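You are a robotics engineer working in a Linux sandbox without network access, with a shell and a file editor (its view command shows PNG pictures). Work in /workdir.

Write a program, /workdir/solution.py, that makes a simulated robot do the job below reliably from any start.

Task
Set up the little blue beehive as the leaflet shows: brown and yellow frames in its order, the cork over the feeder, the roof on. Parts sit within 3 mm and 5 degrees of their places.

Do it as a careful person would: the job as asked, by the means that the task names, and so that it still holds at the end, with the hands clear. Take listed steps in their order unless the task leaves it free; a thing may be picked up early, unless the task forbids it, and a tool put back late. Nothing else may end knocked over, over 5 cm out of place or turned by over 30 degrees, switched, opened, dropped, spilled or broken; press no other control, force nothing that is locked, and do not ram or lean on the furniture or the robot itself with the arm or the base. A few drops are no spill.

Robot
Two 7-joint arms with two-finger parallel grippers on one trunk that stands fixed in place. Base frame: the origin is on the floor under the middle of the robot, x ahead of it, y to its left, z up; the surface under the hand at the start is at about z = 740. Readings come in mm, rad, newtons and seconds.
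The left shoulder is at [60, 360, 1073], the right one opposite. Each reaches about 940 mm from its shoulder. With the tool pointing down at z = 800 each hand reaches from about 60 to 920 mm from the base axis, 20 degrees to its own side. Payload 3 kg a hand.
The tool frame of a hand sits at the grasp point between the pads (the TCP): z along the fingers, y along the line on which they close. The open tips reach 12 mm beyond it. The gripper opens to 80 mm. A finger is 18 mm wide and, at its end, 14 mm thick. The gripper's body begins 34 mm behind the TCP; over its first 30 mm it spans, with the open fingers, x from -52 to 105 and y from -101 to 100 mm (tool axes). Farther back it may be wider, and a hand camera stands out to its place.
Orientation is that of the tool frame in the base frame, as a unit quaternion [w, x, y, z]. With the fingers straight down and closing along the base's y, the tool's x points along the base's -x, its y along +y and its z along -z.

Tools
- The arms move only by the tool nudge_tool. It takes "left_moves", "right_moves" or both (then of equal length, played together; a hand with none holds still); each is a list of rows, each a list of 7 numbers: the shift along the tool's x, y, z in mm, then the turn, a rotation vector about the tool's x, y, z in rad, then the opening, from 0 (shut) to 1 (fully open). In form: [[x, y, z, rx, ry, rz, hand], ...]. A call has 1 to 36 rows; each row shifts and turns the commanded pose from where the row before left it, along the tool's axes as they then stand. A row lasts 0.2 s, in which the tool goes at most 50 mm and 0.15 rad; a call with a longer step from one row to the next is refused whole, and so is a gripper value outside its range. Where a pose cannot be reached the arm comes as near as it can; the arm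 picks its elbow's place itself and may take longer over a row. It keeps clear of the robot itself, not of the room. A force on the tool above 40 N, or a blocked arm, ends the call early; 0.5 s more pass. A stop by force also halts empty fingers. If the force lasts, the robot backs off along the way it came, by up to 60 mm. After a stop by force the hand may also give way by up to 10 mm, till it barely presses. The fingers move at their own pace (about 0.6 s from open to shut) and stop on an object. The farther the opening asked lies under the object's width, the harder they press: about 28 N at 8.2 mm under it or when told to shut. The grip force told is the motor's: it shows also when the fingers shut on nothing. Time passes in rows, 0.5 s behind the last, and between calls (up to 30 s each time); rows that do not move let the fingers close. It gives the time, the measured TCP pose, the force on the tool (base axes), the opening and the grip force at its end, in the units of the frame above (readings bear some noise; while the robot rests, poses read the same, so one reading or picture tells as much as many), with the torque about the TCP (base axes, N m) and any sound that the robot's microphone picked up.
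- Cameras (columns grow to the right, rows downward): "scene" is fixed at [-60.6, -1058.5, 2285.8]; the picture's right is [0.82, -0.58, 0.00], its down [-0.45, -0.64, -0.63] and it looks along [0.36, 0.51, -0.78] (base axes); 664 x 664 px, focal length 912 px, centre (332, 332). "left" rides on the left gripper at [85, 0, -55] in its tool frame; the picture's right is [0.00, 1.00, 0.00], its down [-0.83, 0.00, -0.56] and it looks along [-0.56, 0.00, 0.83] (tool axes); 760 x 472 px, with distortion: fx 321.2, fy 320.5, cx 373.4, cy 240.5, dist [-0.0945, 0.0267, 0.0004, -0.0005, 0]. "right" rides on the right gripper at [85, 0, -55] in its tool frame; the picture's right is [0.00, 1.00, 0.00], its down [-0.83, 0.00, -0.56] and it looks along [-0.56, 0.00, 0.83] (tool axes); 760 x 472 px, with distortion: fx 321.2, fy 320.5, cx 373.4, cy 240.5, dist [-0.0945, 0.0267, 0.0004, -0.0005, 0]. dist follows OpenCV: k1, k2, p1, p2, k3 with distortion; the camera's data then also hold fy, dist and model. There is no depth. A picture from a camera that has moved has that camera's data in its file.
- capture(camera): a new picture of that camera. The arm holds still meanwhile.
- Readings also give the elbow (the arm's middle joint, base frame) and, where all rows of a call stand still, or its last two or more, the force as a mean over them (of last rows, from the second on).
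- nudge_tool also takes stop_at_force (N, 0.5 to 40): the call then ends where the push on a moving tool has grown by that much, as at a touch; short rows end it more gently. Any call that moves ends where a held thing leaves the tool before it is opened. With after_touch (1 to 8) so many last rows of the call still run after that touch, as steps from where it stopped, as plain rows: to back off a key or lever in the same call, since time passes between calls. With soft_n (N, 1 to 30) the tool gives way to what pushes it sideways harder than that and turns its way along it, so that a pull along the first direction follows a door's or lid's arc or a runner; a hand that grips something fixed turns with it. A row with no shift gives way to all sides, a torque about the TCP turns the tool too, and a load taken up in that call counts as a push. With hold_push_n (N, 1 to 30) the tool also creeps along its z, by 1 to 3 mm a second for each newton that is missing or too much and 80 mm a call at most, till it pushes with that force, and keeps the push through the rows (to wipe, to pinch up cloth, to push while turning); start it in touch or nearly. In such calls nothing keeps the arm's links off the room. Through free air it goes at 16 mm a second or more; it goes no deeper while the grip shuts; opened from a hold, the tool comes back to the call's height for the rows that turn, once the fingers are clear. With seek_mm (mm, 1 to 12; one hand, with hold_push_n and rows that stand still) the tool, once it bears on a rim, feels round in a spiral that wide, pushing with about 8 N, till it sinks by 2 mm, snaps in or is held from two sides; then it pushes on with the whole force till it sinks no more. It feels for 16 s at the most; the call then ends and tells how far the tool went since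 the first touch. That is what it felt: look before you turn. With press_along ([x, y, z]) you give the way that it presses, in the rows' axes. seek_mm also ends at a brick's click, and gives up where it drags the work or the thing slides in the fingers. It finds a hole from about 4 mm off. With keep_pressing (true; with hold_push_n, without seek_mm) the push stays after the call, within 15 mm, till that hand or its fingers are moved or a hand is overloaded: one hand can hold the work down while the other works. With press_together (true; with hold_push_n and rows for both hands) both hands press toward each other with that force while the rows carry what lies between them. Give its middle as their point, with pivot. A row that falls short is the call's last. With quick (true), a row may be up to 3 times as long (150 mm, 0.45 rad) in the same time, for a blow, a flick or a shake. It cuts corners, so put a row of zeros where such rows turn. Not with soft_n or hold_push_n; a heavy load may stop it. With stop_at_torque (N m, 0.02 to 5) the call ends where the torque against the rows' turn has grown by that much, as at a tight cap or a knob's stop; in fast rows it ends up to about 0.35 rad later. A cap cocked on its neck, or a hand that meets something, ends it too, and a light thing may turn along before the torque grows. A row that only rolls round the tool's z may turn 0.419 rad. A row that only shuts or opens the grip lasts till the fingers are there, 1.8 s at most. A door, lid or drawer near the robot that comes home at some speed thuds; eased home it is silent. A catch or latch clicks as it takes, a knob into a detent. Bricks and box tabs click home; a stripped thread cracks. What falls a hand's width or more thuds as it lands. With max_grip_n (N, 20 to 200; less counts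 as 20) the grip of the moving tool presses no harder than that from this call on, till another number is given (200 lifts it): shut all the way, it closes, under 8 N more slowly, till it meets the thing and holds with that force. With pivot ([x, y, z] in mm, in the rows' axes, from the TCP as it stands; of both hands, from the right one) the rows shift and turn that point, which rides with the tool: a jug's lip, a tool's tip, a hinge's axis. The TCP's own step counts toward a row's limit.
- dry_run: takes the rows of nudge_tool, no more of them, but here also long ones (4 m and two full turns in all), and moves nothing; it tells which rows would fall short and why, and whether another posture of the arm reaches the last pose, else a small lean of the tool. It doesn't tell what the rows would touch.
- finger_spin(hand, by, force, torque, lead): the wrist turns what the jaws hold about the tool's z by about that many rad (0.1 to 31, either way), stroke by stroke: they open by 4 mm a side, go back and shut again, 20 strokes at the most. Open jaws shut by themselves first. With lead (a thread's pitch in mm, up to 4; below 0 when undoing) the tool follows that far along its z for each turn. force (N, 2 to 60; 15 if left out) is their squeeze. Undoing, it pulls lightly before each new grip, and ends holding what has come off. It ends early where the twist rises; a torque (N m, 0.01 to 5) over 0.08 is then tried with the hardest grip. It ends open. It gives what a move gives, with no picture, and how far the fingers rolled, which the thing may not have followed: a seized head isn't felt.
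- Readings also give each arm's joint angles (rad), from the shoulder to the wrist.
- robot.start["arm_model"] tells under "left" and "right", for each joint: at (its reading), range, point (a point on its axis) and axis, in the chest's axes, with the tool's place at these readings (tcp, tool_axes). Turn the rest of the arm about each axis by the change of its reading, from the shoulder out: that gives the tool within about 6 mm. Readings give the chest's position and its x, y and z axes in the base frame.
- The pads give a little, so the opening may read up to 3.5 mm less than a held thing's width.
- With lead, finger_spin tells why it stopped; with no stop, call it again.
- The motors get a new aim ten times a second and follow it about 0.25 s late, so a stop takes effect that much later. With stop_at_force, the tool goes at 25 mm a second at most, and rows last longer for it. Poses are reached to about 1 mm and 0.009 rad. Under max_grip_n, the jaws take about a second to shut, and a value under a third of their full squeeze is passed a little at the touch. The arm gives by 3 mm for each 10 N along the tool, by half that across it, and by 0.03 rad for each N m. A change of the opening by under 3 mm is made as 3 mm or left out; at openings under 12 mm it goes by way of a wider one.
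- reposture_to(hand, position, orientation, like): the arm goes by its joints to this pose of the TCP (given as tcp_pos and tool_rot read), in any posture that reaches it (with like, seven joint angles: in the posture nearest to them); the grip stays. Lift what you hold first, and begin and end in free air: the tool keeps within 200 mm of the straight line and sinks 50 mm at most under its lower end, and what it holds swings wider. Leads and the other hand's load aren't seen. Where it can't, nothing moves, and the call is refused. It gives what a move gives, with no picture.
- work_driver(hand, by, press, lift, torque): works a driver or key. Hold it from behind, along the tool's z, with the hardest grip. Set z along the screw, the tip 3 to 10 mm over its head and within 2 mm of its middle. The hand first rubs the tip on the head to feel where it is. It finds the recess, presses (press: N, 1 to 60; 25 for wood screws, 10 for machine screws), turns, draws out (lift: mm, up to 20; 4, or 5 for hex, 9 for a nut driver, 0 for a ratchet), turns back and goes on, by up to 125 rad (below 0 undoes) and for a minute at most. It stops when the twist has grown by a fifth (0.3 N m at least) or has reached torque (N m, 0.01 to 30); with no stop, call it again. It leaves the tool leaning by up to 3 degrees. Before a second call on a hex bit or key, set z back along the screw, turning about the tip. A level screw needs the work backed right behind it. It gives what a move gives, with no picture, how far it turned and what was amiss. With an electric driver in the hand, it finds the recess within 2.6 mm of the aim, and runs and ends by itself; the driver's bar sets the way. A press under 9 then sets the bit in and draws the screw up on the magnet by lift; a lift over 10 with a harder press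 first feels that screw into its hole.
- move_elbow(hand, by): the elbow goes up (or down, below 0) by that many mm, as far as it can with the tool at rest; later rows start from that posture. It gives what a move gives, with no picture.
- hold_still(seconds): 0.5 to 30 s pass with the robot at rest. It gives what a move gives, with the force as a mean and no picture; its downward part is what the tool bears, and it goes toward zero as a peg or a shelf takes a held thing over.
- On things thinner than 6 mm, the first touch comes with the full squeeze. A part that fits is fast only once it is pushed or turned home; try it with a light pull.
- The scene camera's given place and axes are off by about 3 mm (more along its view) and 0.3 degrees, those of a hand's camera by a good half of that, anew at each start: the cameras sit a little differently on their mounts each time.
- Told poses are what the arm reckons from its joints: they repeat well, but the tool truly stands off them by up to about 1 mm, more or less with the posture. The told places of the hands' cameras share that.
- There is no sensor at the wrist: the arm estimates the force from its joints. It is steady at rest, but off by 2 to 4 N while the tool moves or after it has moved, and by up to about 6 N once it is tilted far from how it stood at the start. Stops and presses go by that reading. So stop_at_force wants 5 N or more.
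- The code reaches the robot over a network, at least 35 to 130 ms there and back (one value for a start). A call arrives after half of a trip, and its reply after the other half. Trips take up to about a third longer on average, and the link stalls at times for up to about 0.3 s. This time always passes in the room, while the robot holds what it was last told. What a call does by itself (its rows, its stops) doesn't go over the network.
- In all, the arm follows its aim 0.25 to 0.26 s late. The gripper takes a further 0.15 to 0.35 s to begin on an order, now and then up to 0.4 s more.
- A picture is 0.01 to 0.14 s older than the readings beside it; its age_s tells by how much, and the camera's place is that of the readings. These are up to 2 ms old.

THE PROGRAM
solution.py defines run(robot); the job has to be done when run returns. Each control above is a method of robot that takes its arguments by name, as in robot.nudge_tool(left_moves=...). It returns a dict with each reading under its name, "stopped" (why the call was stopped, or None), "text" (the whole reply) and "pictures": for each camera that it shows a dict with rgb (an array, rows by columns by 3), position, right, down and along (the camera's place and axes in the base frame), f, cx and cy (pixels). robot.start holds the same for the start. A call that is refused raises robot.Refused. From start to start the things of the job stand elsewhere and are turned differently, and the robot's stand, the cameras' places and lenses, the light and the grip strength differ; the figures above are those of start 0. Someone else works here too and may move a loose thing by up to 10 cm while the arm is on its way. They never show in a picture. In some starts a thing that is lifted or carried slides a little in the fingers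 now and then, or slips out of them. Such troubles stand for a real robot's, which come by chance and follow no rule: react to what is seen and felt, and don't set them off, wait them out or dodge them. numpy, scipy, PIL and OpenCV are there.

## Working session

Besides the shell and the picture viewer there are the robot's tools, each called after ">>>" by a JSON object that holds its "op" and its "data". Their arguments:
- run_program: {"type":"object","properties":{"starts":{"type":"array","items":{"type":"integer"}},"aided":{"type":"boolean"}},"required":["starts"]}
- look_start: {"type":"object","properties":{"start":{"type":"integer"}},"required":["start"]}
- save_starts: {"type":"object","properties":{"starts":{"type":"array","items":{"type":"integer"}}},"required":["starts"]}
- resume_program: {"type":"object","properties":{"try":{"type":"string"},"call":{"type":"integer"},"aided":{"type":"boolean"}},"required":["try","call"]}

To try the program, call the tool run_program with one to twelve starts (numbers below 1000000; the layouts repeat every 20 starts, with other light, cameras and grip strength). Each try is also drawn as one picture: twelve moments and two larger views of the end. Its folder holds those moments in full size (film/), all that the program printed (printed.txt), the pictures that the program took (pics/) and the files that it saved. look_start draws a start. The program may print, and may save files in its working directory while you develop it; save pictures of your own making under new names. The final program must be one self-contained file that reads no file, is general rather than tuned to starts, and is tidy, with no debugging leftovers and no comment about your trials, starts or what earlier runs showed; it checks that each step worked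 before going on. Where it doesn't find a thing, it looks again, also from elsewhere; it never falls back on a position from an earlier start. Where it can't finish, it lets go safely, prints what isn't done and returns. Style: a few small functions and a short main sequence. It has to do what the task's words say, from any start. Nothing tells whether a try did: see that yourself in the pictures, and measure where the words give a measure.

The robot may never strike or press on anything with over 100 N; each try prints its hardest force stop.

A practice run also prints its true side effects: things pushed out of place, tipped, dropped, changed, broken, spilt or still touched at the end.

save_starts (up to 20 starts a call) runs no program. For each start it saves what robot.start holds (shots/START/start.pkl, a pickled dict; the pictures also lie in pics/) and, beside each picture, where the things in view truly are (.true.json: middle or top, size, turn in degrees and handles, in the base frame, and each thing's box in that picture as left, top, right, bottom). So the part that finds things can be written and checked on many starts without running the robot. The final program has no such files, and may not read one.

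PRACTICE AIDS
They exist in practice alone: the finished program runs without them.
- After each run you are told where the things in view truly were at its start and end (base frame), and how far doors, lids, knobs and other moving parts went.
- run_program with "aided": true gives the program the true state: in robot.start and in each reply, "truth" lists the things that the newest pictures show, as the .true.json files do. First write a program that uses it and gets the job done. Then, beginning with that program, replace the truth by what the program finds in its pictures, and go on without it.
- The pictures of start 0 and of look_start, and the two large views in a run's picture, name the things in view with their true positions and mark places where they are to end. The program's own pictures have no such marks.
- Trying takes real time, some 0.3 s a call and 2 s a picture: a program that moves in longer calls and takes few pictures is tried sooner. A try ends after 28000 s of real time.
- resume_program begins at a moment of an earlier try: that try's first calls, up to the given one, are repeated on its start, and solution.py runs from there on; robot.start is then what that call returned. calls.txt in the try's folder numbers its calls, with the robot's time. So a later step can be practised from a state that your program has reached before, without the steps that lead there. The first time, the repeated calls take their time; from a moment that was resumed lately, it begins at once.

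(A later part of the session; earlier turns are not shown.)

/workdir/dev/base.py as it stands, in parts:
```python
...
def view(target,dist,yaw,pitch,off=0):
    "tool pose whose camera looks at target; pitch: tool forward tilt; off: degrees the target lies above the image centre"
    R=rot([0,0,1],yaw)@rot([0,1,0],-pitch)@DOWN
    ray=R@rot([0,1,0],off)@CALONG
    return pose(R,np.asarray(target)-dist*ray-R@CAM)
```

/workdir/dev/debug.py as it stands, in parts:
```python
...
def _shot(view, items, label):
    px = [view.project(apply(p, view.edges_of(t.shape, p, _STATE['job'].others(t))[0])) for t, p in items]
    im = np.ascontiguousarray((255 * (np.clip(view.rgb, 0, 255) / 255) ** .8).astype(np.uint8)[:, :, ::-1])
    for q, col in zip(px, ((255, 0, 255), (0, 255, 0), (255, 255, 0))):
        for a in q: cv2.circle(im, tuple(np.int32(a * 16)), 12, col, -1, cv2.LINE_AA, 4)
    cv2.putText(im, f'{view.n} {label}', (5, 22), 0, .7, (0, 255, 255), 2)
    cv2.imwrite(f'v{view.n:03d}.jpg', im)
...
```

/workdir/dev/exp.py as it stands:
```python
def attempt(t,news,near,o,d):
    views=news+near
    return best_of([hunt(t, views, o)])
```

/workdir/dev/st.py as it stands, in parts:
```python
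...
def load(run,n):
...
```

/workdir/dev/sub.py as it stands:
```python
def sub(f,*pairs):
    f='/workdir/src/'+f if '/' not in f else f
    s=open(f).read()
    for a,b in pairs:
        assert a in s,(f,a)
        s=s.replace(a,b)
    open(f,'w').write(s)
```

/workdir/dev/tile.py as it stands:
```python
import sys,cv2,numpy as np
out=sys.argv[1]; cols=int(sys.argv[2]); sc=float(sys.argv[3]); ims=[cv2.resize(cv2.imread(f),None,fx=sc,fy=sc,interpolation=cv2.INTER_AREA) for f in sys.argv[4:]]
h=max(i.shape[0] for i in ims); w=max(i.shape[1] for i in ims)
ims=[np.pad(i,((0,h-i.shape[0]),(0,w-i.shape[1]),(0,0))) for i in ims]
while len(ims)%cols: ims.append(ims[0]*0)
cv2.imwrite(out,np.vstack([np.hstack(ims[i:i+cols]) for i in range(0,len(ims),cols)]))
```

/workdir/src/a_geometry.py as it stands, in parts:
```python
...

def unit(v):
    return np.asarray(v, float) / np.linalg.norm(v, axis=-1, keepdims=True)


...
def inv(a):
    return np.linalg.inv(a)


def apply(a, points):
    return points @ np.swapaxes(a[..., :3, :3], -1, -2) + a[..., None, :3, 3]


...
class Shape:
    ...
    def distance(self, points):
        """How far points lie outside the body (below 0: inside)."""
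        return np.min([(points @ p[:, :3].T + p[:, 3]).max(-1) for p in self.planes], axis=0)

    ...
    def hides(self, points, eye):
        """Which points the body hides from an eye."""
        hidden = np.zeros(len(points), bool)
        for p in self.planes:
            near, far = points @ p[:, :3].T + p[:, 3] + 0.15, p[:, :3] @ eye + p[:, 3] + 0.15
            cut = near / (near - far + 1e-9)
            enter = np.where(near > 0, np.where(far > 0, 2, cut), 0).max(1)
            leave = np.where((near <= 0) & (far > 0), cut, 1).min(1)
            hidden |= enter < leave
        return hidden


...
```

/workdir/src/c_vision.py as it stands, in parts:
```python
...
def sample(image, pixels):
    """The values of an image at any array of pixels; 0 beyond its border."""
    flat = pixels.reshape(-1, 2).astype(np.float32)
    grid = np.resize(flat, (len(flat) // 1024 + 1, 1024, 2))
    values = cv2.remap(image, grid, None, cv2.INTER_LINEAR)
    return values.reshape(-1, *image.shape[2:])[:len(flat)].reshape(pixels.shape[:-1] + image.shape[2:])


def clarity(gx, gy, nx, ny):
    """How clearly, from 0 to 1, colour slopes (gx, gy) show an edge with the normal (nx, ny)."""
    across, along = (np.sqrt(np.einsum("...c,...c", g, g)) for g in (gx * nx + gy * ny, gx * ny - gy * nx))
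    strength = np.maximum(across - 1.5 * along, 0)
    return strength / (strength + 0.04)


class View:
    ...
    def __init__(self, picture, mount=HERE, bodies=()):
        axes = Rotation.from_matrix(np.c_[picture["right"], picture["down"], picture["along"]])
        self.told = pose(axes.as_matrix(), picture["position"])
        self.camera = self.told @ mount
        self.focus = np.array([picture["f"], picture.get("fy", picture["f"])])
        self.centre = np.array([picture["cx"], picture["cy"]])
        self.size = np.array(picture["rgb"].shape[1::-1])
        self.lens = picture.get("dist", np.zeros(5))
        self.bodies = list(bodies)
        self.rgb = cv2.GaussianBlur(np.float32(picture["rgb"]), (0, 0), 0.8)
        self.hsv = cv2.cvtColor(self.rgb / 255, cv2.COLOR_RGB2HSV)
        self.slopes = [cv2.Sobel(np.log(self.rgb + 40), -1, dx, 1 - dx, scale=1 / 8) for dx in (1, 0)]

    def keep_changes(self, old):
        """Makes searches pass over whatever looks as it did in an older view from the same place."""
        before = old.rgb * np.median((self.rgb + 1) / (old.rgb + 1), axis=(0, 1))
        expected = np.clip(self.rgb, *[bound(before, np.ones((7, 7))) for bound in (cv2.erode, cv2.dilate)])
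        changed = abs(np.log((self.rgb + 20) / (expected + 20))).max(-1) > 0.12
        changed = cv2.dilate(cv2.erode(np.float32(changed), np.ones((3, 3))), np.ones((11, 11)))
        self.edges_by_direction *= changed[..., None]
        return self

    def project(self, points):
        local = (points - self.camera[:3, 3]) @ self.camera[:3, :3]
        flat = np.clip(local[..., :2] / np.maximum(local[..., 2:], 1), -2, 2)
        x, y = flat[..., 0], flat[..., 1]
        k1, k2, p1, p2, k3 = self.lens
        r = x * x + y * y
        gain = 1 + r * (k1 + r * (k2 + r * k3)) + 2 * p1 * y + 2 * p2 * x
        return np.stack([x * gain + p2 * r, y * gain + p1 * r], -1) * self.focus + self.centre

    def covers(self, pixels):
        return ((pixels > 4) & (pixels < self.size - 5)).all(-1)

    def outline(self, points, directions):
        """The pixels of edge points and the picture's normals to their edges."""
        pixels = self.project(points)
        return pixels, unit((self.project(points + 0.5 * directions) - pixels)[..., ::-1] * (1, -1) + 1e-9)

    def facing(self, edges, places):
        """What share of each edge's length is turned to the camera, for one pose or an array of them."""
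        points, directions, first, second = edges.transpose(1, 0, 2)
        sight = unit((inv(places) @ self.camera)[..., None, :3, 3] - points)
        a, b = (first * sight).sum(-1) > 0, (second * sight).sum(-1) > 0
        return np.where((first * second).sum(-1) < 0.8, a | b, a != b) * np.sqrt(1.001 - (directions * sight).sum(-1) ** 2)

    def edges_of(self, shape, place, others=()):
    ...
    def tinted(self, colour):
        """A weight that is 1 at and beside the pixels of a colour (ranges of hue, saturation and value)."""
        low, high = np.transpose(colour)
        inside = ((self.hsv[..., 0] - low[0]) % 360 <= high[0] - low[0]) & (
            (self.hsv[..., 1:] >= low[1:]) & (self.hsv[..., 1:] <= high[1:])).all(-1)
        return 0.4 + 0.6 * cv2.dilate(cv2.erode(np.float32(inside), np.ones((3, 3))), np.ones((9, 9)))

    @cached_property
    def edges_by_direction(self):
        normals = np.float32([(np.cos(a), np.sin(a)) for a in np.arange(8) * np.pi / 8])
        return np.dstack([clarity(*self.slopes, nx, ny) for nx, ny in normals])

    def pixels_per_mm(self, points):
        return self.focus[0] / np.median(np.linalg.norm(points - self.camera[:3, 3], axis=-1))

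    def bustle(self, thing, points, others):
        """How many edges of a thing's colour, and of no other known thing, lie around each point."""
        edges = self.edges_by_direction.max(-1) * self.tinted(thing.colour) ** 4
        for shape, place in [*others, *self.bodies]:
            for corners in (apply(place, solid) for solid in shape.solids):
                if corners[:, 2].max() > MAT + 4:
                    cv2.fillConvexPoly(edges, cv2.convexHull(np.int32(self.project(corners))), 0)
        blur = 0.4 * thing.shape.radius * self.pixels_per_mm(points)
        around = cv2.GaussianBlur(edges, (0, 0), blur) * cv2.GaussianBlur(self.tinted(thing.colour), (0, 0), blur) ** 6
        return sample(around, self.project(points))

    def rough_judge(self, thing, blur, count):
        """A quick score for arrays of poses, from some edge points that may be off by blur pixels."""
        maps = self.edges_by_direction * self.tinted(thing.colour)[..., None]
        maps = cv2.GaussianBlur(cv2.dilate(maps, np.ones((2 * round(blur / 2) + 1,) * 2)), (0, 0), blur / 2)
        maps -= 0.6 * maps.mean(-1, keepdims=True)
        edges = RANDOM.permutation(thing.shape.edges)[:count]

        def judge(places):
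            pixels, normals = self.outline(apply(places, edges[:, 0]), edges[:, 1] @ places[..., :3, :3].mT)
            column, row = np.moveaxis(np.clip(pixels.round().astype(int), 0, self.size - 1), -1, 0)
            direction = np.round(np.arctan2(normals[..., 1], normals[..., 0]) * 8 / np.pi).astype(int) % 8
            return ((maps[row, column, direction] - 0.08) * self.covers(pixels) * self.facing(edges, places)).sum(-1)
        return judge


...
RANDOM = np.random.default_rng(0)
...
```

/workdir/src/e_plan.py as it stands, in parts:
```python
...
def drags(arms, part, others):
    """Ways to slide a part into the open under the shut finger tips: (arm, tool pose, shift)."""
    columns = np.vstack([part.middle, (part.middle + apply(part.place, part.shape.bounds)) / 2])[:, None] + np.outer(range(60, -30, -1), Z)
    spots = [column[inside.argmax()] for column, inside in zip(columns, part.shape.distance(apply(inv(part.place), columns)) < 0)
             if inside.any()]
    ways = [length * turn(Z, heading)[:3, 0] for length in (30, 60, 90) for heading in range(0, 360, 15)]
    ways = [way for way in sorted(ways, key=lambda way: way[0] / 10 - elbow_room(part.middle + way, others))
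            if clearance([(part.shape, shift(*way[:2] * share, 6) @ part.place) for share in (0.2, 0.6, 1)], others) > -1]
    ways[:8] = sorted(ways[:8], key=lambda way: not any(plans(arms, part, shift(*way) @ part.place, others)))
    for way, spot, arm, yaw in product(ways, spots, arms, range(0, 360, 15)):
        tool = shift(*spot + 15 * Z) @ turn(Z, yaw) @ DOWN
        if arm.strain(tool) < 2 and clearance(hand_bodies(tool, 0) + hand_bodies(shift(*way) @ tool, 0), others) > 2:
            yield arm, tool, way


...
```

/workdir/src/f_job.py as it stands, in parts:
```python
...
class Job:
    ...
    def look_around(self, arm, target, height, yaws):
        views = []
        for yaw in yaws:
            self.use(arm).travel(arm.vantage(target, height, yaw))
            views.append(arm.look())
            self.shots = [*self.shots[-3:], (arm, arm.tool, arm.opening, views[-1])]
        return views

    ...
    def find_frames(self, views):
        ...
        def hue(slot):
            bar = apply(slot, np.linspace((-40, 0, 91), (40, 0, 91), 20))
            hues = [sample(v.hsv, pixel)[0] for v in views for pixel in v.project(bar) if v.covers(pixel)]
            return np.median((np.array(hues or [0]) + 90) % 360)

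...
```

```bash
cd /workdir; cat dev/st.py dev/vpng.py dev/tdrop.py dev/dd.py; dev/lg 015_start5 'DROPPED' 14 'follow|at[0-9-]+ |SEIZED|STOP'; dev/lg 015_start14 'DROPPED' 7 'follow|at[0-9-]+ |SEIZED|STOP'
```

```text
from lib import *
import pickle,glob
def load(run,n):
    d=pickle.load(open(f'/workdir/runs/{run}/v{n:03d}.pkl','rb'))
    if d['pic']['rgb'].ndim<3: d['pic']['rgb']=cv2.imdecode(d['pic']['rgb'],1)
    global _P
    try: _P
    except NameError:
        hive=Thing('hive',HIVE,ANY); _P=(hive,Thing('board',BOARD,ANY),unpack(hive))
    hive,board,parts=_P
    for t,p in zip((hive,board,*parts),d['places']): t.place=p
    v=View(d['pic'],d['mount'],hand_bodies(d['tool'],d['width'])[:3]); v.d=d
    return v,hive,board,parts
def oth(t,hive,board,parts): return [(x.shape,x.place) for x in (hive,board,*parts) if x is not t and x.place is not None]
"vpng.py RUN cols scale n n n... -> /tmp/t.jpg (overlay if there is one, raw with suffix r)"
import sys,pickle,cv2,os
fs=[]
for n in sys.argv[4:]:
    raw=n.endswith('r'); n=int(n.rstrip('r')); f=f'/workdir/runs/{sys.argv[1]}/v{n:03d}'
    if raw or not os.path.exists(f+'.jpg'):
        im=pickle.load(open(f+'.pkl','rb'))['pic']['rgb']; im=cv2.imdecode(im,1) if im.ndim<3 else im
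        im=im[:,:,::-1].copy(); cv2.putText(im,str(n),(5,22),0,.7,(0,255,255),2); cv2.imwrite(f'/tmp/r{n}.png',im); fs.append(f'/tmp/r{n}.png')
    else: fs.append(f+'.jpg')
os.system(f'python3 /workdir/dev/tile.py /tmp/t.jpg {sys.argv[2]} {sys.argv[3]} '+' '.join(fs))
from dd import *
import time,lib
from multiprocessing import Pool
C=cases()
exec(open('/workdir/dev/exp.py').read())
def one(a):
    i,seed=a; d=C[i]; t,news,near,o=setup(d); t0=time.time(); lib.RANDOM=globals()['RANDOM']=np.random.default_rng(seed)
    m=attempt(t,news,near,o,d); x=d['true']
    e=np.linalg.norm(apply(m.place,t.shape.middle)[0]-x['centre']); ti=angle(m.place[:3,2],Z)
    return i,d['k'],e<6 and abs(ti-x['tilt'])<8,f"{i}:k{d['k']} e{e:.0f} t{ti:.0f}/{x['tilt']} q{m.quality:.2f}/{m.shown:.0f}",m.quality,time.time()-t0,m.place
ids=eval(sys.argv[1]) if len(sys.argv)>1 else range(len(C))
with Pool(2) as p: R=p.map(one,[(i,s) for i in ids if C[i]['true'] for s in range(int(sys.argv[2]) if len(sys.argv)>2 else 1)],1)
print('ok',sum(r[2] for r in R),'of',len(R),'time %.0f'%np.mean([r[5] for r in R]),'q ok',np.sort([r[4] for r in R if r[2]])[:6]); print('  '.join(r[3] for r in R if not r[2]))
try: G=pickle.load(open('/tmp/good.pkl','rb'))
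except Exception: G={}
G.update({r[0]:r[6] for r in R if r[2]}); pickle.dump(G,open('/tmp/good.pkl','wb'))
from st import *
NAME={0:'hive feeder',1:'feeder lid',8:'entrance gate',9:'crown board',10:'cork bung',11:'queen cell plug',12:'hive roof',**{k:'brown comb frame' for k in (2,3,4)},**{k:'yellow foundation frame' for k in (5,6,7)}}
def cases(pat='01[34]'):
    out=[]
    for f in sorted(glob.glob(f'/workdir/runs/{pat}*/drops.pkl')):
        run=f.split('/')[3]
        for d in pickle.load(open(f,'rb')):
            tr=lambda ns:[x for n in ns for x in pickle.load(open(f'/workdir/runs/{run}/v{n:03d}.pkl','rb'))['truth'] if x['name']==NAME[d['k']] and 'centre' in x]
            old=np.array([x['centre'] for x in tr(range(1,d['olds'][-1]+1))]); new=tr(d['news']+d['near'])
            new=[x for x in new if np.linalg.norm(old-x['centre'],axis=1).min()>2.5]
            d['run']=run; d['true']=min(new,key=lambda x:np.linalg.norm(x['centre'][:2]-d['at'][:2,3])) if new else None; out.append(d)
    return out
def setup(d):
    olds=[load(d['run'],n)[0] for n in d['olds']]
    news=[load(d['run'],n)[0].keep_changes(o) for n,o in zip(d['news'],olds)]
    near=[load(d['run'],n)[0] for n in d['near']]
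    _,hive,board,parts=load(d['run'],d['near'][-1]); t=parts[d['k']]; t.place=d['guess']
    return t,news,near,oth(t,hive,board,parts)
if __name__=='__main__':
    for i,d in enumerate(cases()):
        x=d['true']; print(i,d['run'][4:],d['k'],d['at'][:2,3].round(),x and (x['centre'],x['tilt']))
#197 DROPPED yellowF 0 11 [729.5 -291.1 1005.2]
#199 TROUBLE in put the yellowF has slipped out of the fingers
#201 TROUBLE in set_down the yellowF has slipped out of the fingers
#226 FIND yellowF [426.3 34.9 784.5] 1
#244 FIND yellowF [788. 530.6 775.8] 77
#262 FIND yellowF [776.3 -419. 788.9] 10
#280 FIND yellowF [930. -279.7 748.4] 92
#298 FIND yellowF [759.2 -363.2 739.1] 91
#303 v107 LOCATE yellowF FALSE q0.00/0 [652.8 47.4 955.8] tilt 0 err [-2.2 -62.6 132.8] 
#303 TROUBLE in install the yellowF could not be put in its place
#303 GIVEN UP yellowF
#307 v109 LOCATE yellowF q0.48/921 [746.2 -406.1 803.7] tilt 0 err [1.2 -1.1 0.7] 
#307 NO PLAN
#319 SET DOWN [422.1 -241.5 893.8]
#145 DROPPED brownF 1 8 [761.4 -132. 1004.4]
#147 TROUBLE in put the brownF has slipped out of the fingers
#149 TROUBLE in set_down the brownF has slipped out of the fingers
#167 v55 LOCATE brownF q0.41/1430 [803.7 -110.6 779.9] tilt 83 err [-0.3 -0.6 1.9] 
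#167 NO PLAN
#167 TROUBLE in unwedge no hand can get at the brownF
#171 v57 LOCATE brownF q0.51/1356 [804.3 -108.3 778.3] tilt 87 err [0.3 1.7 0.3] 
```

```bash
cd /workdir/dev; python3 vpng.py 015_start14 2 0.6 56 57; cp /tmp/t.jpg /tmp/a.jpg; python3 vpng.py 015_start12 2 0.6 41r 43r; cp /tmp/t.jpg /tmp/b.jpg; python3 vpng.py 015_start5 2 0.6 108r 109r;  cp /tmp/t.jpg /tmp/c.jpg; python3 -c "
import cv2,numpy as np
cv2.imwrite('/tmp/t.jpg',np.vstack([cv2.imread(f'/tmp/{x}.jpg') for x in 'abc']))"
```

```text
(no output)
```

View /tmp/t.jpg

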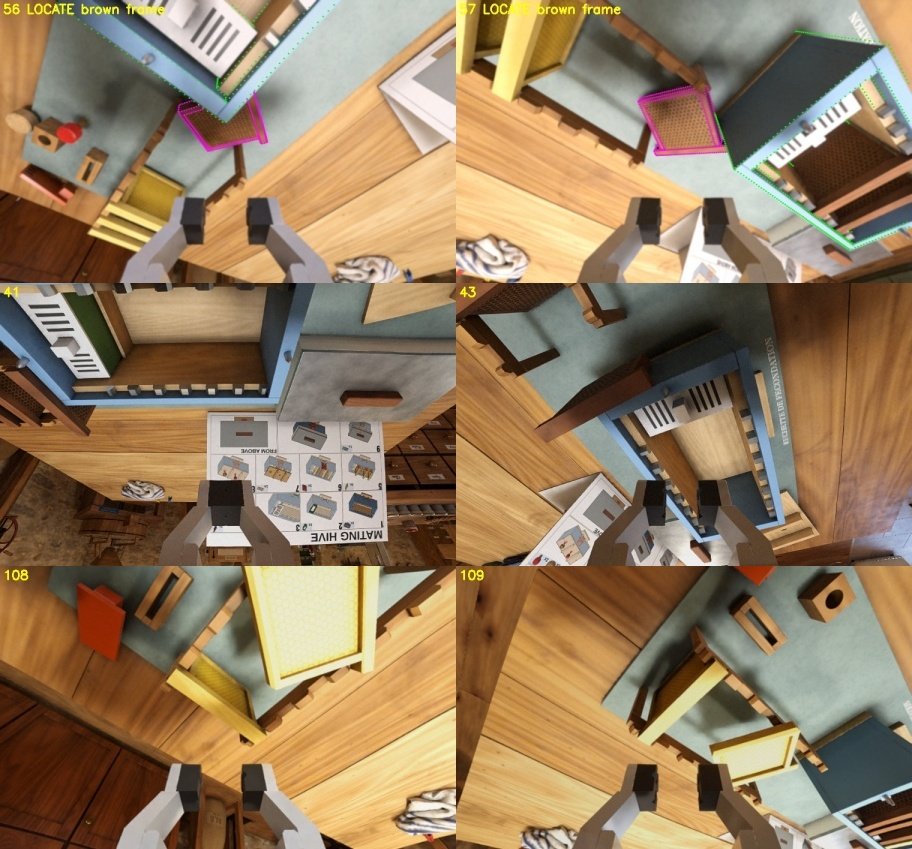

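```bash
cd /workdir; for f in runs/01[12345]*/log.txt; do awk -v f=$(basename $(dirname $f)) '/LOCATE/{ if(p){print f, msg, "=>", $0; p=0} last=$0 } /left the tool/ && /STOP/{p=1; match(last,/LOCATE [a-z ]+ q/); n=substr(last,RSTART+7,RLENGTH-9); match(last,/\[[^]]*\]/); msg=n substr(last,RSTART,RLENGTH) " " $5 $6 $7}' $f; done | sed -E 's/ +/ /g; s/=> [0-9]+s #[0-9]+ v[0-9]+ LOCATE [a-z ]+/=> /; s/err.*//' | cut -c1-150; grep -h "left the tool" runs/015_start12/log.txt | head -2; grep -n -B2 -A2 "left the" runs/015_start12/calls.txt | head -12 | cut -c1-250
```

```text
011_start14 brown frame [ 795.4 -233.7 802.8] inrow6 => 0.42/978 [ 795.3 -234.3 802.9] tilt 0 
011_start3 entrance gate [423.5 27.9 744. ] inrow4 => 0.50/1109 [424. -34.1 750.7] tilt 90 
012_start0 yellow frame [ 796.1 -425.2 802.9] inrow6 => 0.43/764 [525.9 364. 750.8] tilt 93 
012_start2 yellow frame [ 845.3 -325.1 803.1] inrow6 => 0.53/889 [ 842.9 -325.3 803.4] tilt 1 
012_start2 queen cell plug [ 583.3 -428.2 761.9] inrow8 => 0.53/285 [ 583.1 -429.7 761.9] tilt 1 
012_start4 feeder lid [ 578.9 -200.6 764.7] inrow11 => 0.69/1878 [ 579.3 -202.3 765.4] tilt 1 
012_start4 yellow frame [ 796.1 -315.3 803.2] inrow4 => 0.53/874 [ 792.8 -314.9 803.7] tilt 1 
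013_start8 yellow frame [ 845.2 -325.8 803.6] inrow4 => 0.52/937 [ 844.9 -365.5 804.2] tilt 0 
014_start19 queen cell plug [ 524.1 -356.4 774.5] inrow9 => 0.56/426 [ 544.5 -294.2 774. ] tilt 179 
014_start2 feeder [ 638.8 -220.2 789.1] inrow4 => 0.56/1359 [ 579.2 -251.1 770.7] tilt 73 
014_start2 yellow frame [ 845. -405.2 804.4] inrow3 => 0.56/641 [755.1 -43.2 824. ] tilt 1 
014_start8 yellow frame [ 845.4 -365.4 804.2] inrow4 => 0.53/866 [ 845.1 -367. 804. ] tilt 0 
014_start9 brown frame [ 744.9 -194.6 803.9] inrow1 => 0.41/785 [653.7 66.8 824.3] tilt 0 
015_start12 feeder lid [ 623.6 -289.6 765.2] inrow8 => 0.74/1849 [ 629.9 -288.7 765. ] tilt 0 
015_start12 brown frame [ 845.7 -285.3 804. ] inrow19 => 0.39/1613 [453.7 256.7 746.5] tilt 90 
015_start12 yellow frame [522.1 -39.7 785.4] inrow4 => 0.63/994 [522. -37.7 785.4] tilt 0 
015_start14 yellow frame [639.3 -95. 803.8] inrow4 => 0.38/814 [602.4 -97.9 798.5] tilt 90 
 505s #62    STOP stopped in row 8 (right hand): the held thing left the tool None
5409s #483    STOP stopped in row 19 (right hand): the held thing left the tool None
```

```bash
cd /workdir; dev/lg 015_start14 'DROPPED yellow' 42 'at[0-9-]+ |STOP|set_down'; echo; dev/lg 015_start19 'DROPPED' 70 'follow|at[0-9-]+ |SEIZED|STOP|set_down|SITS|in put' | cut -c1-130 | grep -A3 DROPPED
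```

```text
#287 DROPPED yellowF 5 10 [730.8 -102.5 1005.8]
#289 TROUBLE in put the yellowF has slipped out of the fingers
#314 FIND yellowF [635.5 -97.4 805.3] 8
#332 FIND yellowF [641.4 -95.5 804.1] 9
#336 v120 LOCATE yellowF q0.46/956 [639.3 -95. 803.8] tilt 82 err [-0.7 1. -0.2] 
#338 PLAN l c4.7 at[-6. 0. 99.] w16 tilt47 wr-89 st543 rise0 > l c2.8 at[-6. 0. 99.] w16 tilt35 wr74 st555 rise0 
#342 v121 follow yellowF q0.41/197 moved [0. -0. 0.] err [-0.7 1. -0.2]
#344 SEIZED width 14.9 q3 [1.353, 0.876, -0.686]
#345 TROUBLE in lift the yellowF did not come up with the fingers
#369 v132 LOCATE yellowF q0.38/814 [602.4 -97.9 798.5] tilt 90 err [-0.6 1.1 0.5] 
#371 PLAN l c6.0 at[-6. 0. 99.] w16 tilt55 wr-86 st522 rise0 > l c2.8 at[-6. 0. 99.] w16 tilt35 wr74 st555 rise0 
#374 v133 follow yellowF q0.43/196 moved [0.9 0.2 -0.] err [0.3 1.3 0.4]
#376 SEIZED width 14.9 q3 [1.525, 0.922, -0.78]
#379 v134 follow yellowF FALSE q0.11/175 moved [0. 0. 0.] err [0.1 -0.2 0.7]
#382 v135 follow yellowF FALSE q0.11/81 moved [0. 0. 0.] err [-0.4 -0.8 0.8]
#385 v136 follow yellowF q0.00/0 moved [0. 0. 0.] err [-1.2 0.1 -0.3]
#385 v136 follow hive q0.33/182 moved [0. 0. 0.] err [-0. 1.4 0.8]
#391 v138 SITS yellowF q0.43/849 [704.8 6.7 823.9] tilt 0 err [-0.2 0.7 0.9] [0.3 0.5 -0.1 -0.3 0. 0.]
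#396 v140 LOCATE gate q0.49/683 [630.2 -426.6 755.9] tilt 90 err [0.2 0.4 -1.1] 
#401 PLAN r c17.0 at[0. -25. 40.] w6 tilt22 wr-63 st531 rise0 > l c0.3 at[-18. 0. 85.] w25 tilt0 wr73 st559 rise0 RELAY
#404 v141 follow gate q0.35/258 moved [1.8 -0.8 0.] err [2. -0.4 -1.]
#406 SEIZED width 5.3 q3 [-0.379, 0.66, 0.374]
#409 v142 follow gate FALSE q0.08/134 moved [0. 0. 0.] err [-0.4 4.6 -2.3]
#411 v143 follow gate q0.56/372 moved [1.7 -4.8 0.9] err [2.3 -1.2 -0.5]
#413 SEIZED width 25.4 q3 [1.674, -0.014, -1.157]
#420 v144 follow gate q0.44/268 moved [-0.3 0.7 0.4] err [1.8 1. -0.4]
#423 v145 follow gate q0.39/271 moved [-0.1 0. -0.1] err [1.5 0.5 -0.4]
#426 v146 follow gate FALSE q0.23/177 moved [0. 0. 0.] err [1.7 0.6 -0.5]
#432 v148 SITS gate q0.43/652 [623.1 61.3 810.1] tilt 0 err [0.1 0.3 0.1] [0.4 -0. -0. 0. -0.4 0.]
#436 v150 LOCATE crown board q0.57/3253 [574.3 322.8 766.6] tilt 0 err [-0.7 0.8 -0.4] 
#438 PLAN l c0.0 at[0. -30. 25.] w14 tilt0 wr-34 st421 rise0 > l c0.3 at[0. -30. 25.] w14 tilt0 wr72 st651 rise0 
#445 v153 follow crown board q0.50/1259 moved [0.5 0. 0.] err [-0.2 0.8 -0.3]
#447 SEIZED width 13.9 q3 [0.864, 0.576, -0.67]
#450 v154 follow crown board q0.54/861 moved [0.4 0.5 0.1] err [-0.2 1.2 0.]
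#453 v155 follow crown board q0.56/859 moved [0.5 -0. 0.4] err [0.4 1.3 -0.4]
#456 v156 follow crown board q0.56/841 moved [-0.1 0.1 -0.3] err [-0.2 0.7 -0.1]
#462 v158 SITS crown board q0.53/2735 [704.6 60.7 886.4] tilt 0 err [-0.4 0.7 -0.6] [-0.4 -0.4 0.8 -0. -0. -0.]
#467 v160 LOCATE cork q0.47/502 [573.3 -299.2 763.1] tilt 3 err [0.3 0.8 -0.9] 
#469 PLAN r c0.1 at[0. 0. 23.] w34 tilt3 wr-46 st437 rise0 > r c0.3 at[0. 0. 23.] w34 tilt0 wr-12 st651 rise0 
#472 v161 follow cork q0.42/222 moved [0.4 0.2 0.4] err [0.8 1. -0.4]
#474 SEIZED width 32.3 q3 [-0.576, 0.604, 0.59]
#477 DROPPED cork 0 8 [606.3 -231.2 1005.]

#146 DROPPED brownF 6 7 [657.1 17.8 1005.1]
#168 v56 LOCATE brownF q0.47/854 [654.2 44.6 831.1] tilt 7 err [0.2 0.6 0.1] [-3.7 32.6 7.7 7. 2.3 11.5]
#170 PLAN r c1.5 at[1. 0. 99.] w16 tilt9 wr-68 st614 rise0 > r c1.1 at[1. 0. 99.] w16 tilt7 wr-78 st609 rise0 
#193 v64 LOCATE brownF q0.50/812 [746.1 -284.2 803.4] tilt 0 err [1.1 0.8 0.4] 
--
#257 DROPPED yellowF 6 11 [679. -64.7 1005.6]
#281 v91 LOCATE yellowF q0.45/1629 [645.2 -41.5 874.7] tilt 82 err [0.2 1.5 -0.3] 
#286 PLAN r c7.0 at[58. -8. 86.] w9 tilt8 wr-68 st652 rise0 > l c2.8 at[-1. 0. 99.] w16 tilt7 wr72 st576 rise6 RELAY
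#325 v103 LOCATE yellowF q0.50/910 [746.2 -404.6 803.5] tilt 0 err [1.2 0.4 0.5] 
--
#432 DROPPED cork 0 10 [608. -366.2 1005.1]
#456 FIND cork [600.9 -403.3 764.4] 4
#460 v144 LOCATE cork q0.60/505 [601.2 -402.9 763.8] tilt 2 err [1.2 0.1 -0.2] 
#462 PLAN r c4.1 at[0. 0. 23.] w34 tilt2 wr-32 st468 rise0 > r c0.3 at[0. 0. 23.] w34 tilt0 wr-10 st586 rise0 
--
#496 DROPPED plug 7 11 [630.7 -37.2 1005.6]
#523 FIND plug [548.1 19.7 743.7] 107
#541 FIND plug [720.1 -391.2 752.4] 158
#559 FIND plug [562.1 -346.6 758.6] 17
```

```bash
cd /workdir/dev; export OMP_NUM_THREADS=1; rm -rf src_015; cp -r ../src src_015; python3 - <<'E'
from sub import sub
sub('a_geometry.py',
('''def unit(v):
    return np.asarray(v, float) / np.linalg.norm(v, axis=-1, keepdims=True)
''','''def dot(a, b):
    return np.einsum("...c,...c", a, b)


def unit(v):
    return v / np.sqrt(dot(v, v))[..., None]
'''),
('''        return np.min([(points @ p[:, :3].T + p[:, 3]).max(-1) for p in self.planes], axis=0)''',
'''        return np.min([(p[:, :3] @ points.T + p[:, 3:]).max(0) for p in self.planes], axis=0)'''),
('''            near, far = points @ p[:, :3].T + p[:, 3] + 0.15, p[:, :3] @ eye + p[:, 3] + 0.15
            cut = near / (near - far + 1e-9)
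            enter = np.where(near > 0, np.where(far > 0, 2, cut), 0).max(1)
            leave = np.where((near <= 0) & (far > 0), cut, 1).min(1)
            hidden |= enter < leave
''','''            near, far = p[:, :3] @ points.T + p[:, 3:] + 0.15, p[:, :3] @ eye[:, None] + p[:, 3:] + 0.15
            if not ((near > 0) & (far > 0)).any(0).all():
                cut = near / (near - far + 1e-9)
                enter = np.where(near > 0, np.where(far > 0, 2, cut), 0).max(0)
                leave = np.where((near <= 0) & (far > 0), cut, 1).min(0)
                hidden |= enter < leave
'''))
sub('e_plan.py',
('''    spots = [column[inside.argmax()] for column, inside in zip(columns, part.shape.distance(apply(inv(part.place), columns)) < 0)
             if inside.any()]
''','''    spots = [spot for column in columns for spot in column[part.shape.distance(apply(inv(part.place), column)) < 0][:1]]
'''))
sub('c_vision.py',
('''    across, along = (np.sqrt(np.einsum("...c,...c", g, g)) for g in''','''    across, along = (np.sqrt(dot(g, g)) for g in'''),
('''        self.focus = np.array([picture["f"], picture.get("fy", picture["f"])])
        self.centre = np.array([picture["cx"], picture["cy"]])
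        self.size = np.array(picture["rgb"].shape[1::-1])
        self.lens = picture.get("dist", np.zeros(5))
        self.bodies = list(bodies)
        self.rgb = cv2.GaussianBlur(np.float32(picture["rgb"]), (0, 0), 0.8)
        self.hsv = cv2.cvtColor(self.rgb / 255, cv2.COLOR_RGB2HSV)
        self.slopes = [cv2.Sobel(np.log(self.rgb + 40), -1, dx, 1 - dx, scale=1 / 8) for dx in (1, 0)]

    def keep_changes(self, old):
        """Makes searches pass over whatever looks as it did in an older view from the same place."""
        before = old.rgb * np.median((self.rgb + 1) / (old.rgb + 1), axis=(0, 1))
        expected = np.clip(self.rgb, *[bound(before, np.ones((7, 7))) for bound in (cv2.erode, cv2.dilate)])
        changed = abs(np.log((self.rgb + 20) / (expected + 20))).max(-1) > 0.12
        changed = cv2.dilate(cv2.erode(np.float32(changed), np.ones((3, 3))), np.ones((11, 11)))
        self.edges_by_direction *= changed[..., None]
        return self

    def project(self, points):
        local = (points - self.camera[:3, 3]) @ self.camera[:3, :3]
        flat = np.clip(local[..., :2] / np.maximum(local[..., 2:], 1), -2, 2)
        x, y = flat[..., 0], flat[..., 1]
        k1, k2, p1, p2, k3 = self.lens
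        r = x * x + y * y
        gain = 1 + r * (k1 + r * (k2 + r * k3)) + 2 * p1 * y + 2 * p2 * x
        return np.stack([x * gain + p2 * r, y * gain + p1 * r], -1) * self.focus + self.centre

    def covers(self, pixels):
        return ((pixels > 4) & (pixels < self.size - 5)).all(-1)

    def outline(self, points, directions):
        """The pixels of edge points and the picture's normals to their edges."""
        pixels = self.project(points)
        return pixels, unit((self.project(points + 0.5 * directions) - pixels)[..., ::-1] * (1, -1) + 1e-9)
''','''        self.lens = [float(value) for value in (*map(picture.get, ("f", "fy", "cx", "cy")), *picture["dist"])]
        self.image, self.bodies, self.tints = picture["rgb"], list(bodies), {}
        self.height, self.width = self.image.shape[:2]
        self.slopes = [cv2.Sobel(np.log(smooth(self.image) + 40), -1, dx, 1 - dx, scale=1 / 8) for dx in (1, 0)]

    @property
    def hsv(self):
        return cv2.cvtColor(smooth(self.image) / 255, cv2.COLOR_RGB2HSV)

    def keep_changes(self, older_image):
        """Makes searches pass over whatever looks as it did in an older picture from the same place."""
        now, before = smooth(self.image), smooth(older_image)
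        before *= np.median((now + 1) / (before + 1), axis=(0, 1))
        expected = np.clip(now, *[bound(before, np.ones((7, 7))) for bound in (cv2.erode, cv2.dilate)])
        changed = abs(np.log((now + 20) / (expected + 20))).max(-1) > 0.12
        changed = cv2.dilate(cv2.erode(np.uint8(changed), np.ones((3, 3))), np.ones((11, 11)))
        self.edges_by_direction *= changed
        return self

    def project(self, points):
        fx, fy, cx, cy, k1, k2, p1, p2, k3 = self.lens
        inward = inv(self.camera)[:3].astype(points.dtype)
        local = inward[:, :3] @ points.reshape(-1, 3).T + inward[:, 3:]
        x, y = np.clip(local[:2] / np.maximum(local[2], 1), -2, 2)
        r = x * x + y * y
        gain = 1 + r * (k1 + r * (k2 + r * k3)) + 2 * p1 * y + 2 * p2 * x
        pixels = np.stack([(x * gain + p2 * r) * fx + cx, (y * gain + p1 * r) * fy + cy], -1)
        return pixels.reshape(points.shape[:-1] + (2,))

    def covers(self, pixels):
        column, row = pixels[..., 0], pixels[..., 1]
        return (column > 4) & (column < self.width - 5) & (row > 4) & (row < self.height - 5)

    def outline(self, points, directions):
        """The pixels of edge points and the picture's normals to their edges."""
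        pixels = self.project(points)
        along = self.project(points + 0.5 * directions) - pixels + 1e-9
        return pixels, unit(np.stack([along[..., 1], -along[..., 0]], -1))
'''),
('''def clarity(''','''def smooth(image):
    return cv2.GaussianBlur(np.float32(image), (0, 0), 0.8)


def clarity('''),
('''        sight = unit((inv(places) @ self.camera)[..., None, :3, 3] - points)
        a, b = (first * sight).sum(-1) > 0, (second * sight).sum(-1) > 0
        return np.where((first * second).sum(-1) < 0.8, a | b, a != b) * np.sqrt(1.001 - (directions * sight).sum(-1) ** 2)
''','''        eyes = (inv(places) @ self.camera)[..., :3, 3].astype(edges.dtype)
        a, b, along = (eyes @ v.T - dot(points, v) for v in (first, second, directions))
        squares = dot(eyes, eyes)[..., None] - 2 * eyes @ points.T + dot(points, points)
        return ((a * b < 0) | (a > 0) & (dot(first, second) < 0.8)) * np.sqrt(abs(1.001 - along ** 2 / squares))
'''),
('''        low, high = np.transpose(colour)
        inside = ((self.hsv[..., 0] - low[0]) % 360 <= high[0] - low[0]) & (
            (self.hsv[..., 1:] >= low[1:]) & (self.hsv[..., 1:] <= high[1:])).all(-1)
        return 0.4 + 0.6 * cv2.dilate(cv2.erode(np.float32(inside), np.ones((3, 3))), np.ones((9, 9)))
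''','''        if colour not in self.tints:
            hsv, (low, high) = self.hsv, np.transpose(np.float64(colour))
            hsv[..., 0] = (hsv[..., 0] - low[0]) % 360 + low[0]
            inside = cv2.dilate(cv2.erode(cv2.inRange(hsv, low, high), np.ones((3, 3))), np.ones((9, 9)))
            self.tints[colour] = 0.4 + 0.6 * np.float32(inside > 0)
        return self.tints[colour]
'''),
('''        normals = np.float32([(np.cos(a), np.sin(a)) for a in np.arange(8) * np.pi / 8])
        return np.dstack([clarity(*self.slopes, nx, ny) for nx, ny in normals])
''','''        """Eight maps of the clarity of edges, from 0 to 255."""
        normals = np.float32([(np.cos(a), np.sin(a)) for a in np.arange(8) * np.pi / 8])
        return np.array([np.uint8(255 * clarity(*self.slopes, nx, ny) + 0.5) for nx, ny in normals])
'''),
('self.focus[0] /','self.lens[0] /'),
('''self.edges_by_direction.max(-1) * self.tinted''','''self.edges_by_direction.max(0) / np.float32(255) * self.tinted'''),
('''        maps = self.edges_by_direction * self.tinted(thing.colour)[..., None]
        maps = cv2.GaussianBlur(cv2.dilate(maps, np.ones((2 * round(blur / 2) + 1,) * 2)), (0, 0), blur / 2)
        maps -= 0.6 * maps.mean(-1, keepdims=True)
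        edges = RANDOM.permutation(thing.shape.edges)[:count]

        def judge(places):
            pixels, normals = self.outline(apply(places, edges[:, 0]), edges[:, 1] @ places[..., :3, :3].mT)
            column, row = np.moveaxis(np.clip(pixels.round().astype(int), 0, self.size - 1), -1, 0)
            direction = np.round(np.arctan2(normals[..., 1], normals[..., 0]) * 8 / np.pi).astype(int) % 8
            return ((maps[row, column, direction] - 0.08) * self.covers(pixels) * self.facing(edges, places)).sum(-1)
''','''        patch = np.ones((2 * round(blur / 2) + 1,) * 2)
        maps = np.array([cv2.GaussianBlur(cv2.dilate(np.uint8(edges * self.tinted(thing.colour)), patch), (0, 0), blur / 2)
                         for edges in self.edges_by_direction])
        bar = 20 + 0.6 * maps.mean(0, dtype=np.float32)
        edges = np.float32(RANDOM.permutation(thing.shape.edges)[:count])

        def judge(places):
            places = np.float32(places)
            pixels, normals = self.outline(apply(places, edges[:, 0]), edges[:, 1] @ np.swapaxes(places[..., :3, :3], -1, -2))
            covered = self.covers(pixels)
            column, row = np.int32(pixels[..., 0] + 0.5) * covered, np.int32(pixels[..., 1] + 0.5) * covered
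            direction = np.int32(np.arctan2(normals[..., 1], normals[..., 0]) * 8 / np.pi + 8.5) % 8
            return ((maps[direction, row, column] - bar[row, column]) * covered * self.facing(edges, places)).sum(-1)
'''))
sub('f_job.py',('arm.opening, views[-1])]','arm.opening, views[-1].image)]'),
('''            hues = [sample(v.hsv, pixel)[0] for v in views for pixel in v.project(bar) if v.covers(pixel)]
            return np.median((np.array(hues or [0]) + 90) % 360)''','''            hues = np.hstack([sample(v.hsv, v.project(bar))[v.covers(v.project(bar)), 0] for v in views])
            return np.median((hues + 90) % 360) if len(hues) else 0'''))
sub('/workdir/dev/dd.py',('keep_changes(o)','keep_changes(o.image)'),('olds=[load','olds=(load'),("for n in d['olds']]","for n in d['olds'])"))
sub('/workdir/dev/debug.py',('np.clip(view.rgb, 0, 255)','view.image'))
sub('/workdir/dev/lib.py',('view.rgb','view.image'))
E
python3 -c "
import pickle; p=pickle.load(open('/workdir/shots/3/start.pkl','rb'))['pictures']; print({k:list(v) for k,v in p.items()}, p['left']['rgb'].dtype)"
python3 prof.py 3 | cut -c1-150 | grep -v '^$'
```

```text
{'scene': ['position', 'right', 'down', 'along', 'f', 'cx', 'cy', 'age_s', 'rgb'], 'right': ['position', 'right', 'down', 'along', 'f', 'cx', 'cy', 'fy', 'dist', 'model', 'age_s', 'rgb'], 'left': ['position', 'right', 'down', 'along', 'f', 'cx', 'cy', 'fy', 'dist', 'model', 'age_s', 'rgb']} uint8
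k 6 rss 83 83
setup 162 175
rec 0.14 1.8 s 198 223
s25 0.0 3.5 s 199 225
hunt 0.59 11.9 s 194 230
s150 0.0 9.7 s 194 230
         3332108 function calls in 26.952 seconds
   Ordered by: internal time
   List reduced from 247 to 14 due to restriction <14>
   ncalls  tottime  percall  cumtime  percall filename:lineno(function)
      996    3.513    0.004   10.960    0.011 /workdir/src/c_vision.py:135(judge)
     1218    3.198    0.003    3.198    0.003 {GaussianBlur}
    23040    3.078    0.000    3.971    0.000 /workdir/src/a_geometry.py:144(hides)
    10428    2.848    0.000    3.993    0.000 /workdir/src/c_vision.py:50(project)
    33455    1.533    0.000    1.639    0.000 /workdir/src/a_geometry.py:65(apply)
   291590    1.212    0.000    1.212    0.000 {method 'reduce' of 'numpy.ufunc' objects}
    21032    0.919    0.000    0.919    0.000 {built-in method numpy._core._multiarray_umath.c_einsum}
      144    0.752    0.005    3.134    0.022 /workdir/src/c_vision.py:127(rough_judge)
     2436    0.624    0.000    1.774    0.001 /workdir/src/c_vision.py:70(facing)
     3686    0.613    0.000    0.613    0.000 {remap}
     1748    0.595    0.000    0.988    0.001 /workdir/src/c_vision.py:17(clarity)
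     2436    0.476    0.000    0.476    0.000 /workdir/src/c_vision.py:60(covers)
```

```bash
cd /workdir/dev; export OMP_NUM_THREADS=1; python3 - <<'E'
from sub import sub
sub('c_vision.py',('''        self.lens = [float(value) for value in (*map(picture.get, ("f", "fy", "cx", "cy")), *picture["dist"])]
''','''        self.lens = np.r_[picture["f"], picture.get("fy", picture["f"]), picture["cx"], picture["cy"],
                          picture.get("dist", np.zeros(5))].tolist()
'''))
E
time python3 tdrop.py "range(29)" 2; cat tplan.py
```

```text
ok 49 of 58 time 11 q ok [0.41 0.41 0.41 0.44 0.44 0.47]
13:k0 e15 t0/90 q0.13/3595  14:k0 e149 t43/101 q0.00/0  18:k3 e47 t5/33 q0.19/2264  22:k7 e90 t21/47 q0.42/3502  22:k7 e90 t21/47 q0.42/3502  23:k0 e3 t16/90 q0.18/2752  25:k4 e2 t106/71 q0.31/3462  27:k6 e159 t61/82 q0.01/699  27:k6 e165 t62/82 q0.01/624
from dd import *
import time
C=cases(); G=pickle.load(open('/tmp/good.pkl','rb'))
class R: start=pickle.load(open('/workdir/shots/0/start.pkl','rb'))
arms=Arm(R,'left'),Arm(R,'right')
def show(h): return f"{h.arm.name[0]} c{h.cost:.0f} {(h.grip.pose[:3,3]).round()} tilt{angle(h.tool[:3,2],-Z):.0f}"
for i in sorted(G):
    d=C[i]; _,hive,board,parts=load(d['run'],d['near'][-1]); t=parts[d['k']]; t.place=G[i]; o=oth(t,hive,board,parts)
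    if t.base.place is None: continue
    if t.base is not hive: t.base.place=hive.place@t.base.seat
    t0=time.time(); p=next(plans(arms,t,t.place,o),None)
    if p: s=show(p.pick)+' > '+show(p.put)+(' RELAY' if p.relay else '')
    else:
        f=free_picks(holds(arms,t,t.place,14),o); s='UNWEDGE '+show(f[0]) if f else 'DRAG '+str(next(drags(arms,t,o),[0,0,None])[2])
    print(i,d['k'],t.middle.round(),'tilt',round(angle(t.place[:3,2],Z)),s,'%.0fs'%(time.time()-t0))
real	5m59.447s
user	11m25.708s
sys	0m12.444s
```

```bash
cd /workdir/dev; export OMP_NUM_THREADS=1; sed -i 's/f=free_picks(holds(arms,t,t.place,14),o)/f=with_room(holds(arms,t,t.place,14),fit_to_pick,o)/' tplan.py; time python3 tplan.py | sed -E 's/ +/ /g'
```

```text
0 0 [ 754. -127. 874.] tilt 35 r c2 [-30. 20. 74.] tilt35 > r c0 [-30. 20. 74.] tilt0 3s
1 1 [ 548. -271. 764.] tilt 1 r c0 [ 0. 0. 24.] tilt1 > r c0 [ 0. 0. 24.] tilt0 2s
2 5 [655. 62. 824.] tilt 1 DRAG None 36s
3 6 [ 649. -126. 875.] tilt 34 r c2 [ 1. 0. 97.] tilt27 > r c3 [ 1. 0. 97.] tilt7 2s
4 7 [ 696. -212. 802.] tilt 6 r c2 [ 1. 0. 99.] tilt2 > r c3 [ 1. 0. 99.] tilt7 2s
5 8 [ 557. -236. 763.] tilt 80 l c8 [ 6. -1. 57.] tilt13 > r c0 [-18. 0. 85.] tilt0 RELAY 8s
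6 9 [594. 238. 767.] tilt 0 l c0 [ 0. -30. 25.] tilt0 > l c0 [ 0. -30. 25.] tilt0 0s
7 4 [ 793. -136. 798.] tilt 1 DRAG [-63.64 -63.64 0. ] 54s
8 5 [756. 111. 825.] tilt 2 DRAG None 27s
9 6 [755. 58. 832.] tilt 1 l c6 [ 0. 0. 98.] tilt1 > l c3 [ 0. 0. 98.] tilt0 3s
10 7 [ 760. -167. 798.] tilt 9 r c1 [-1. 0. 97.] tilt12 > r c1 [-1. 0. 97.] tilt7 2s
11 8 [ 414. -227. 756.] tilt 90 r c3 [ 0. -25. 40.] tilt36 > l c0 [-18. 0. 85.] tilt0 RELAY 2s
12 0 [ 412. -120. 762.] tilt 90 l c4 [ 2. 17. 37.] tilt15 > r c1 [-30. 20. 74.] tilt7 RELAY 3s
13 0 [ 582. -166. 799.] tilt 90 l c4 [45. 0. 32.] tilt15 > r c0 [30. 20. 74.] tilt0 RELAY 3s
14 0 [ 700. -132. 850.] tilt 101 r c4 [ 5. 15. 37.] tilt17 > l c3 [-31. 20. 74.] tilt14 RELAY 3s
15 0 [655. -87. 869.] tilt 33 r c1 [30. 20. 74.] tilt26 > r c1 [30. 20. 74.] tilt7 2s
16 1 [ 730. -192. 765.] tilt 0 DRAG None 87s
17 2 [753. 73. 830.] tilt 4 l c0 [ 1. 0. 97.] tilt5 > l c0 [ 1. 0. 97.] tilt7 2s
18 3 [752. -7. 879.] tilt 33 r c2 [ 2. 0. 98.] tilt20 > r c1 [ 2. 0. 98.] tilt14 1s
19 4 [ 768. -163. 798.] tilt 13 r c1 [-1. 0. 97.] tilt15 > r c1 [-1. 0. 97.] tilt7 2s
20 5 [ 844. -239. 857.] tilt 40 r c16 [36. 0. 99.] tilt7 > r c8 [36. 0. 99.] tilt35 2s
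21 6 [ 844. -321. 851.] tilt 73 r c5 [60. 8. 86.] tilt17 > l c0 [-1. 0. 97.] tilt7 RELAY 1s
23 0 [ 450. -107. 787.] tilt 90 l c4 [45. 0. 32.] tilt15 > r c0 [30. 20. 74.] tilt0 RELAY 6s
24 3 [651. 49. 878.] tilt 34 l c2 [-1. 0. 97.] tilt28 > l c0 [-1. 0. 97.] tilt7 2s
25 4 [ 746. -150. 850.] tilt 71 r c5 [58. 8. 86.] tilt25 > l c1 [-1. 0. 97.] tilt7 RELAY 1s
26 5 [651. 110. 878.] tilt 38 l c3 [16. 0. 99.] tilt32 > l c5 [16. 0. 99.] tilt7 4s
28 7 [ 745. -200. 854.] tilt 74 r c5 [60. 8. 86.] tilt17 > l c0 [ 0. 0. 96.] tilt0 RELAY 1s
real	4m24.415s
user	4m22.652s
sys	0m0.397s
```

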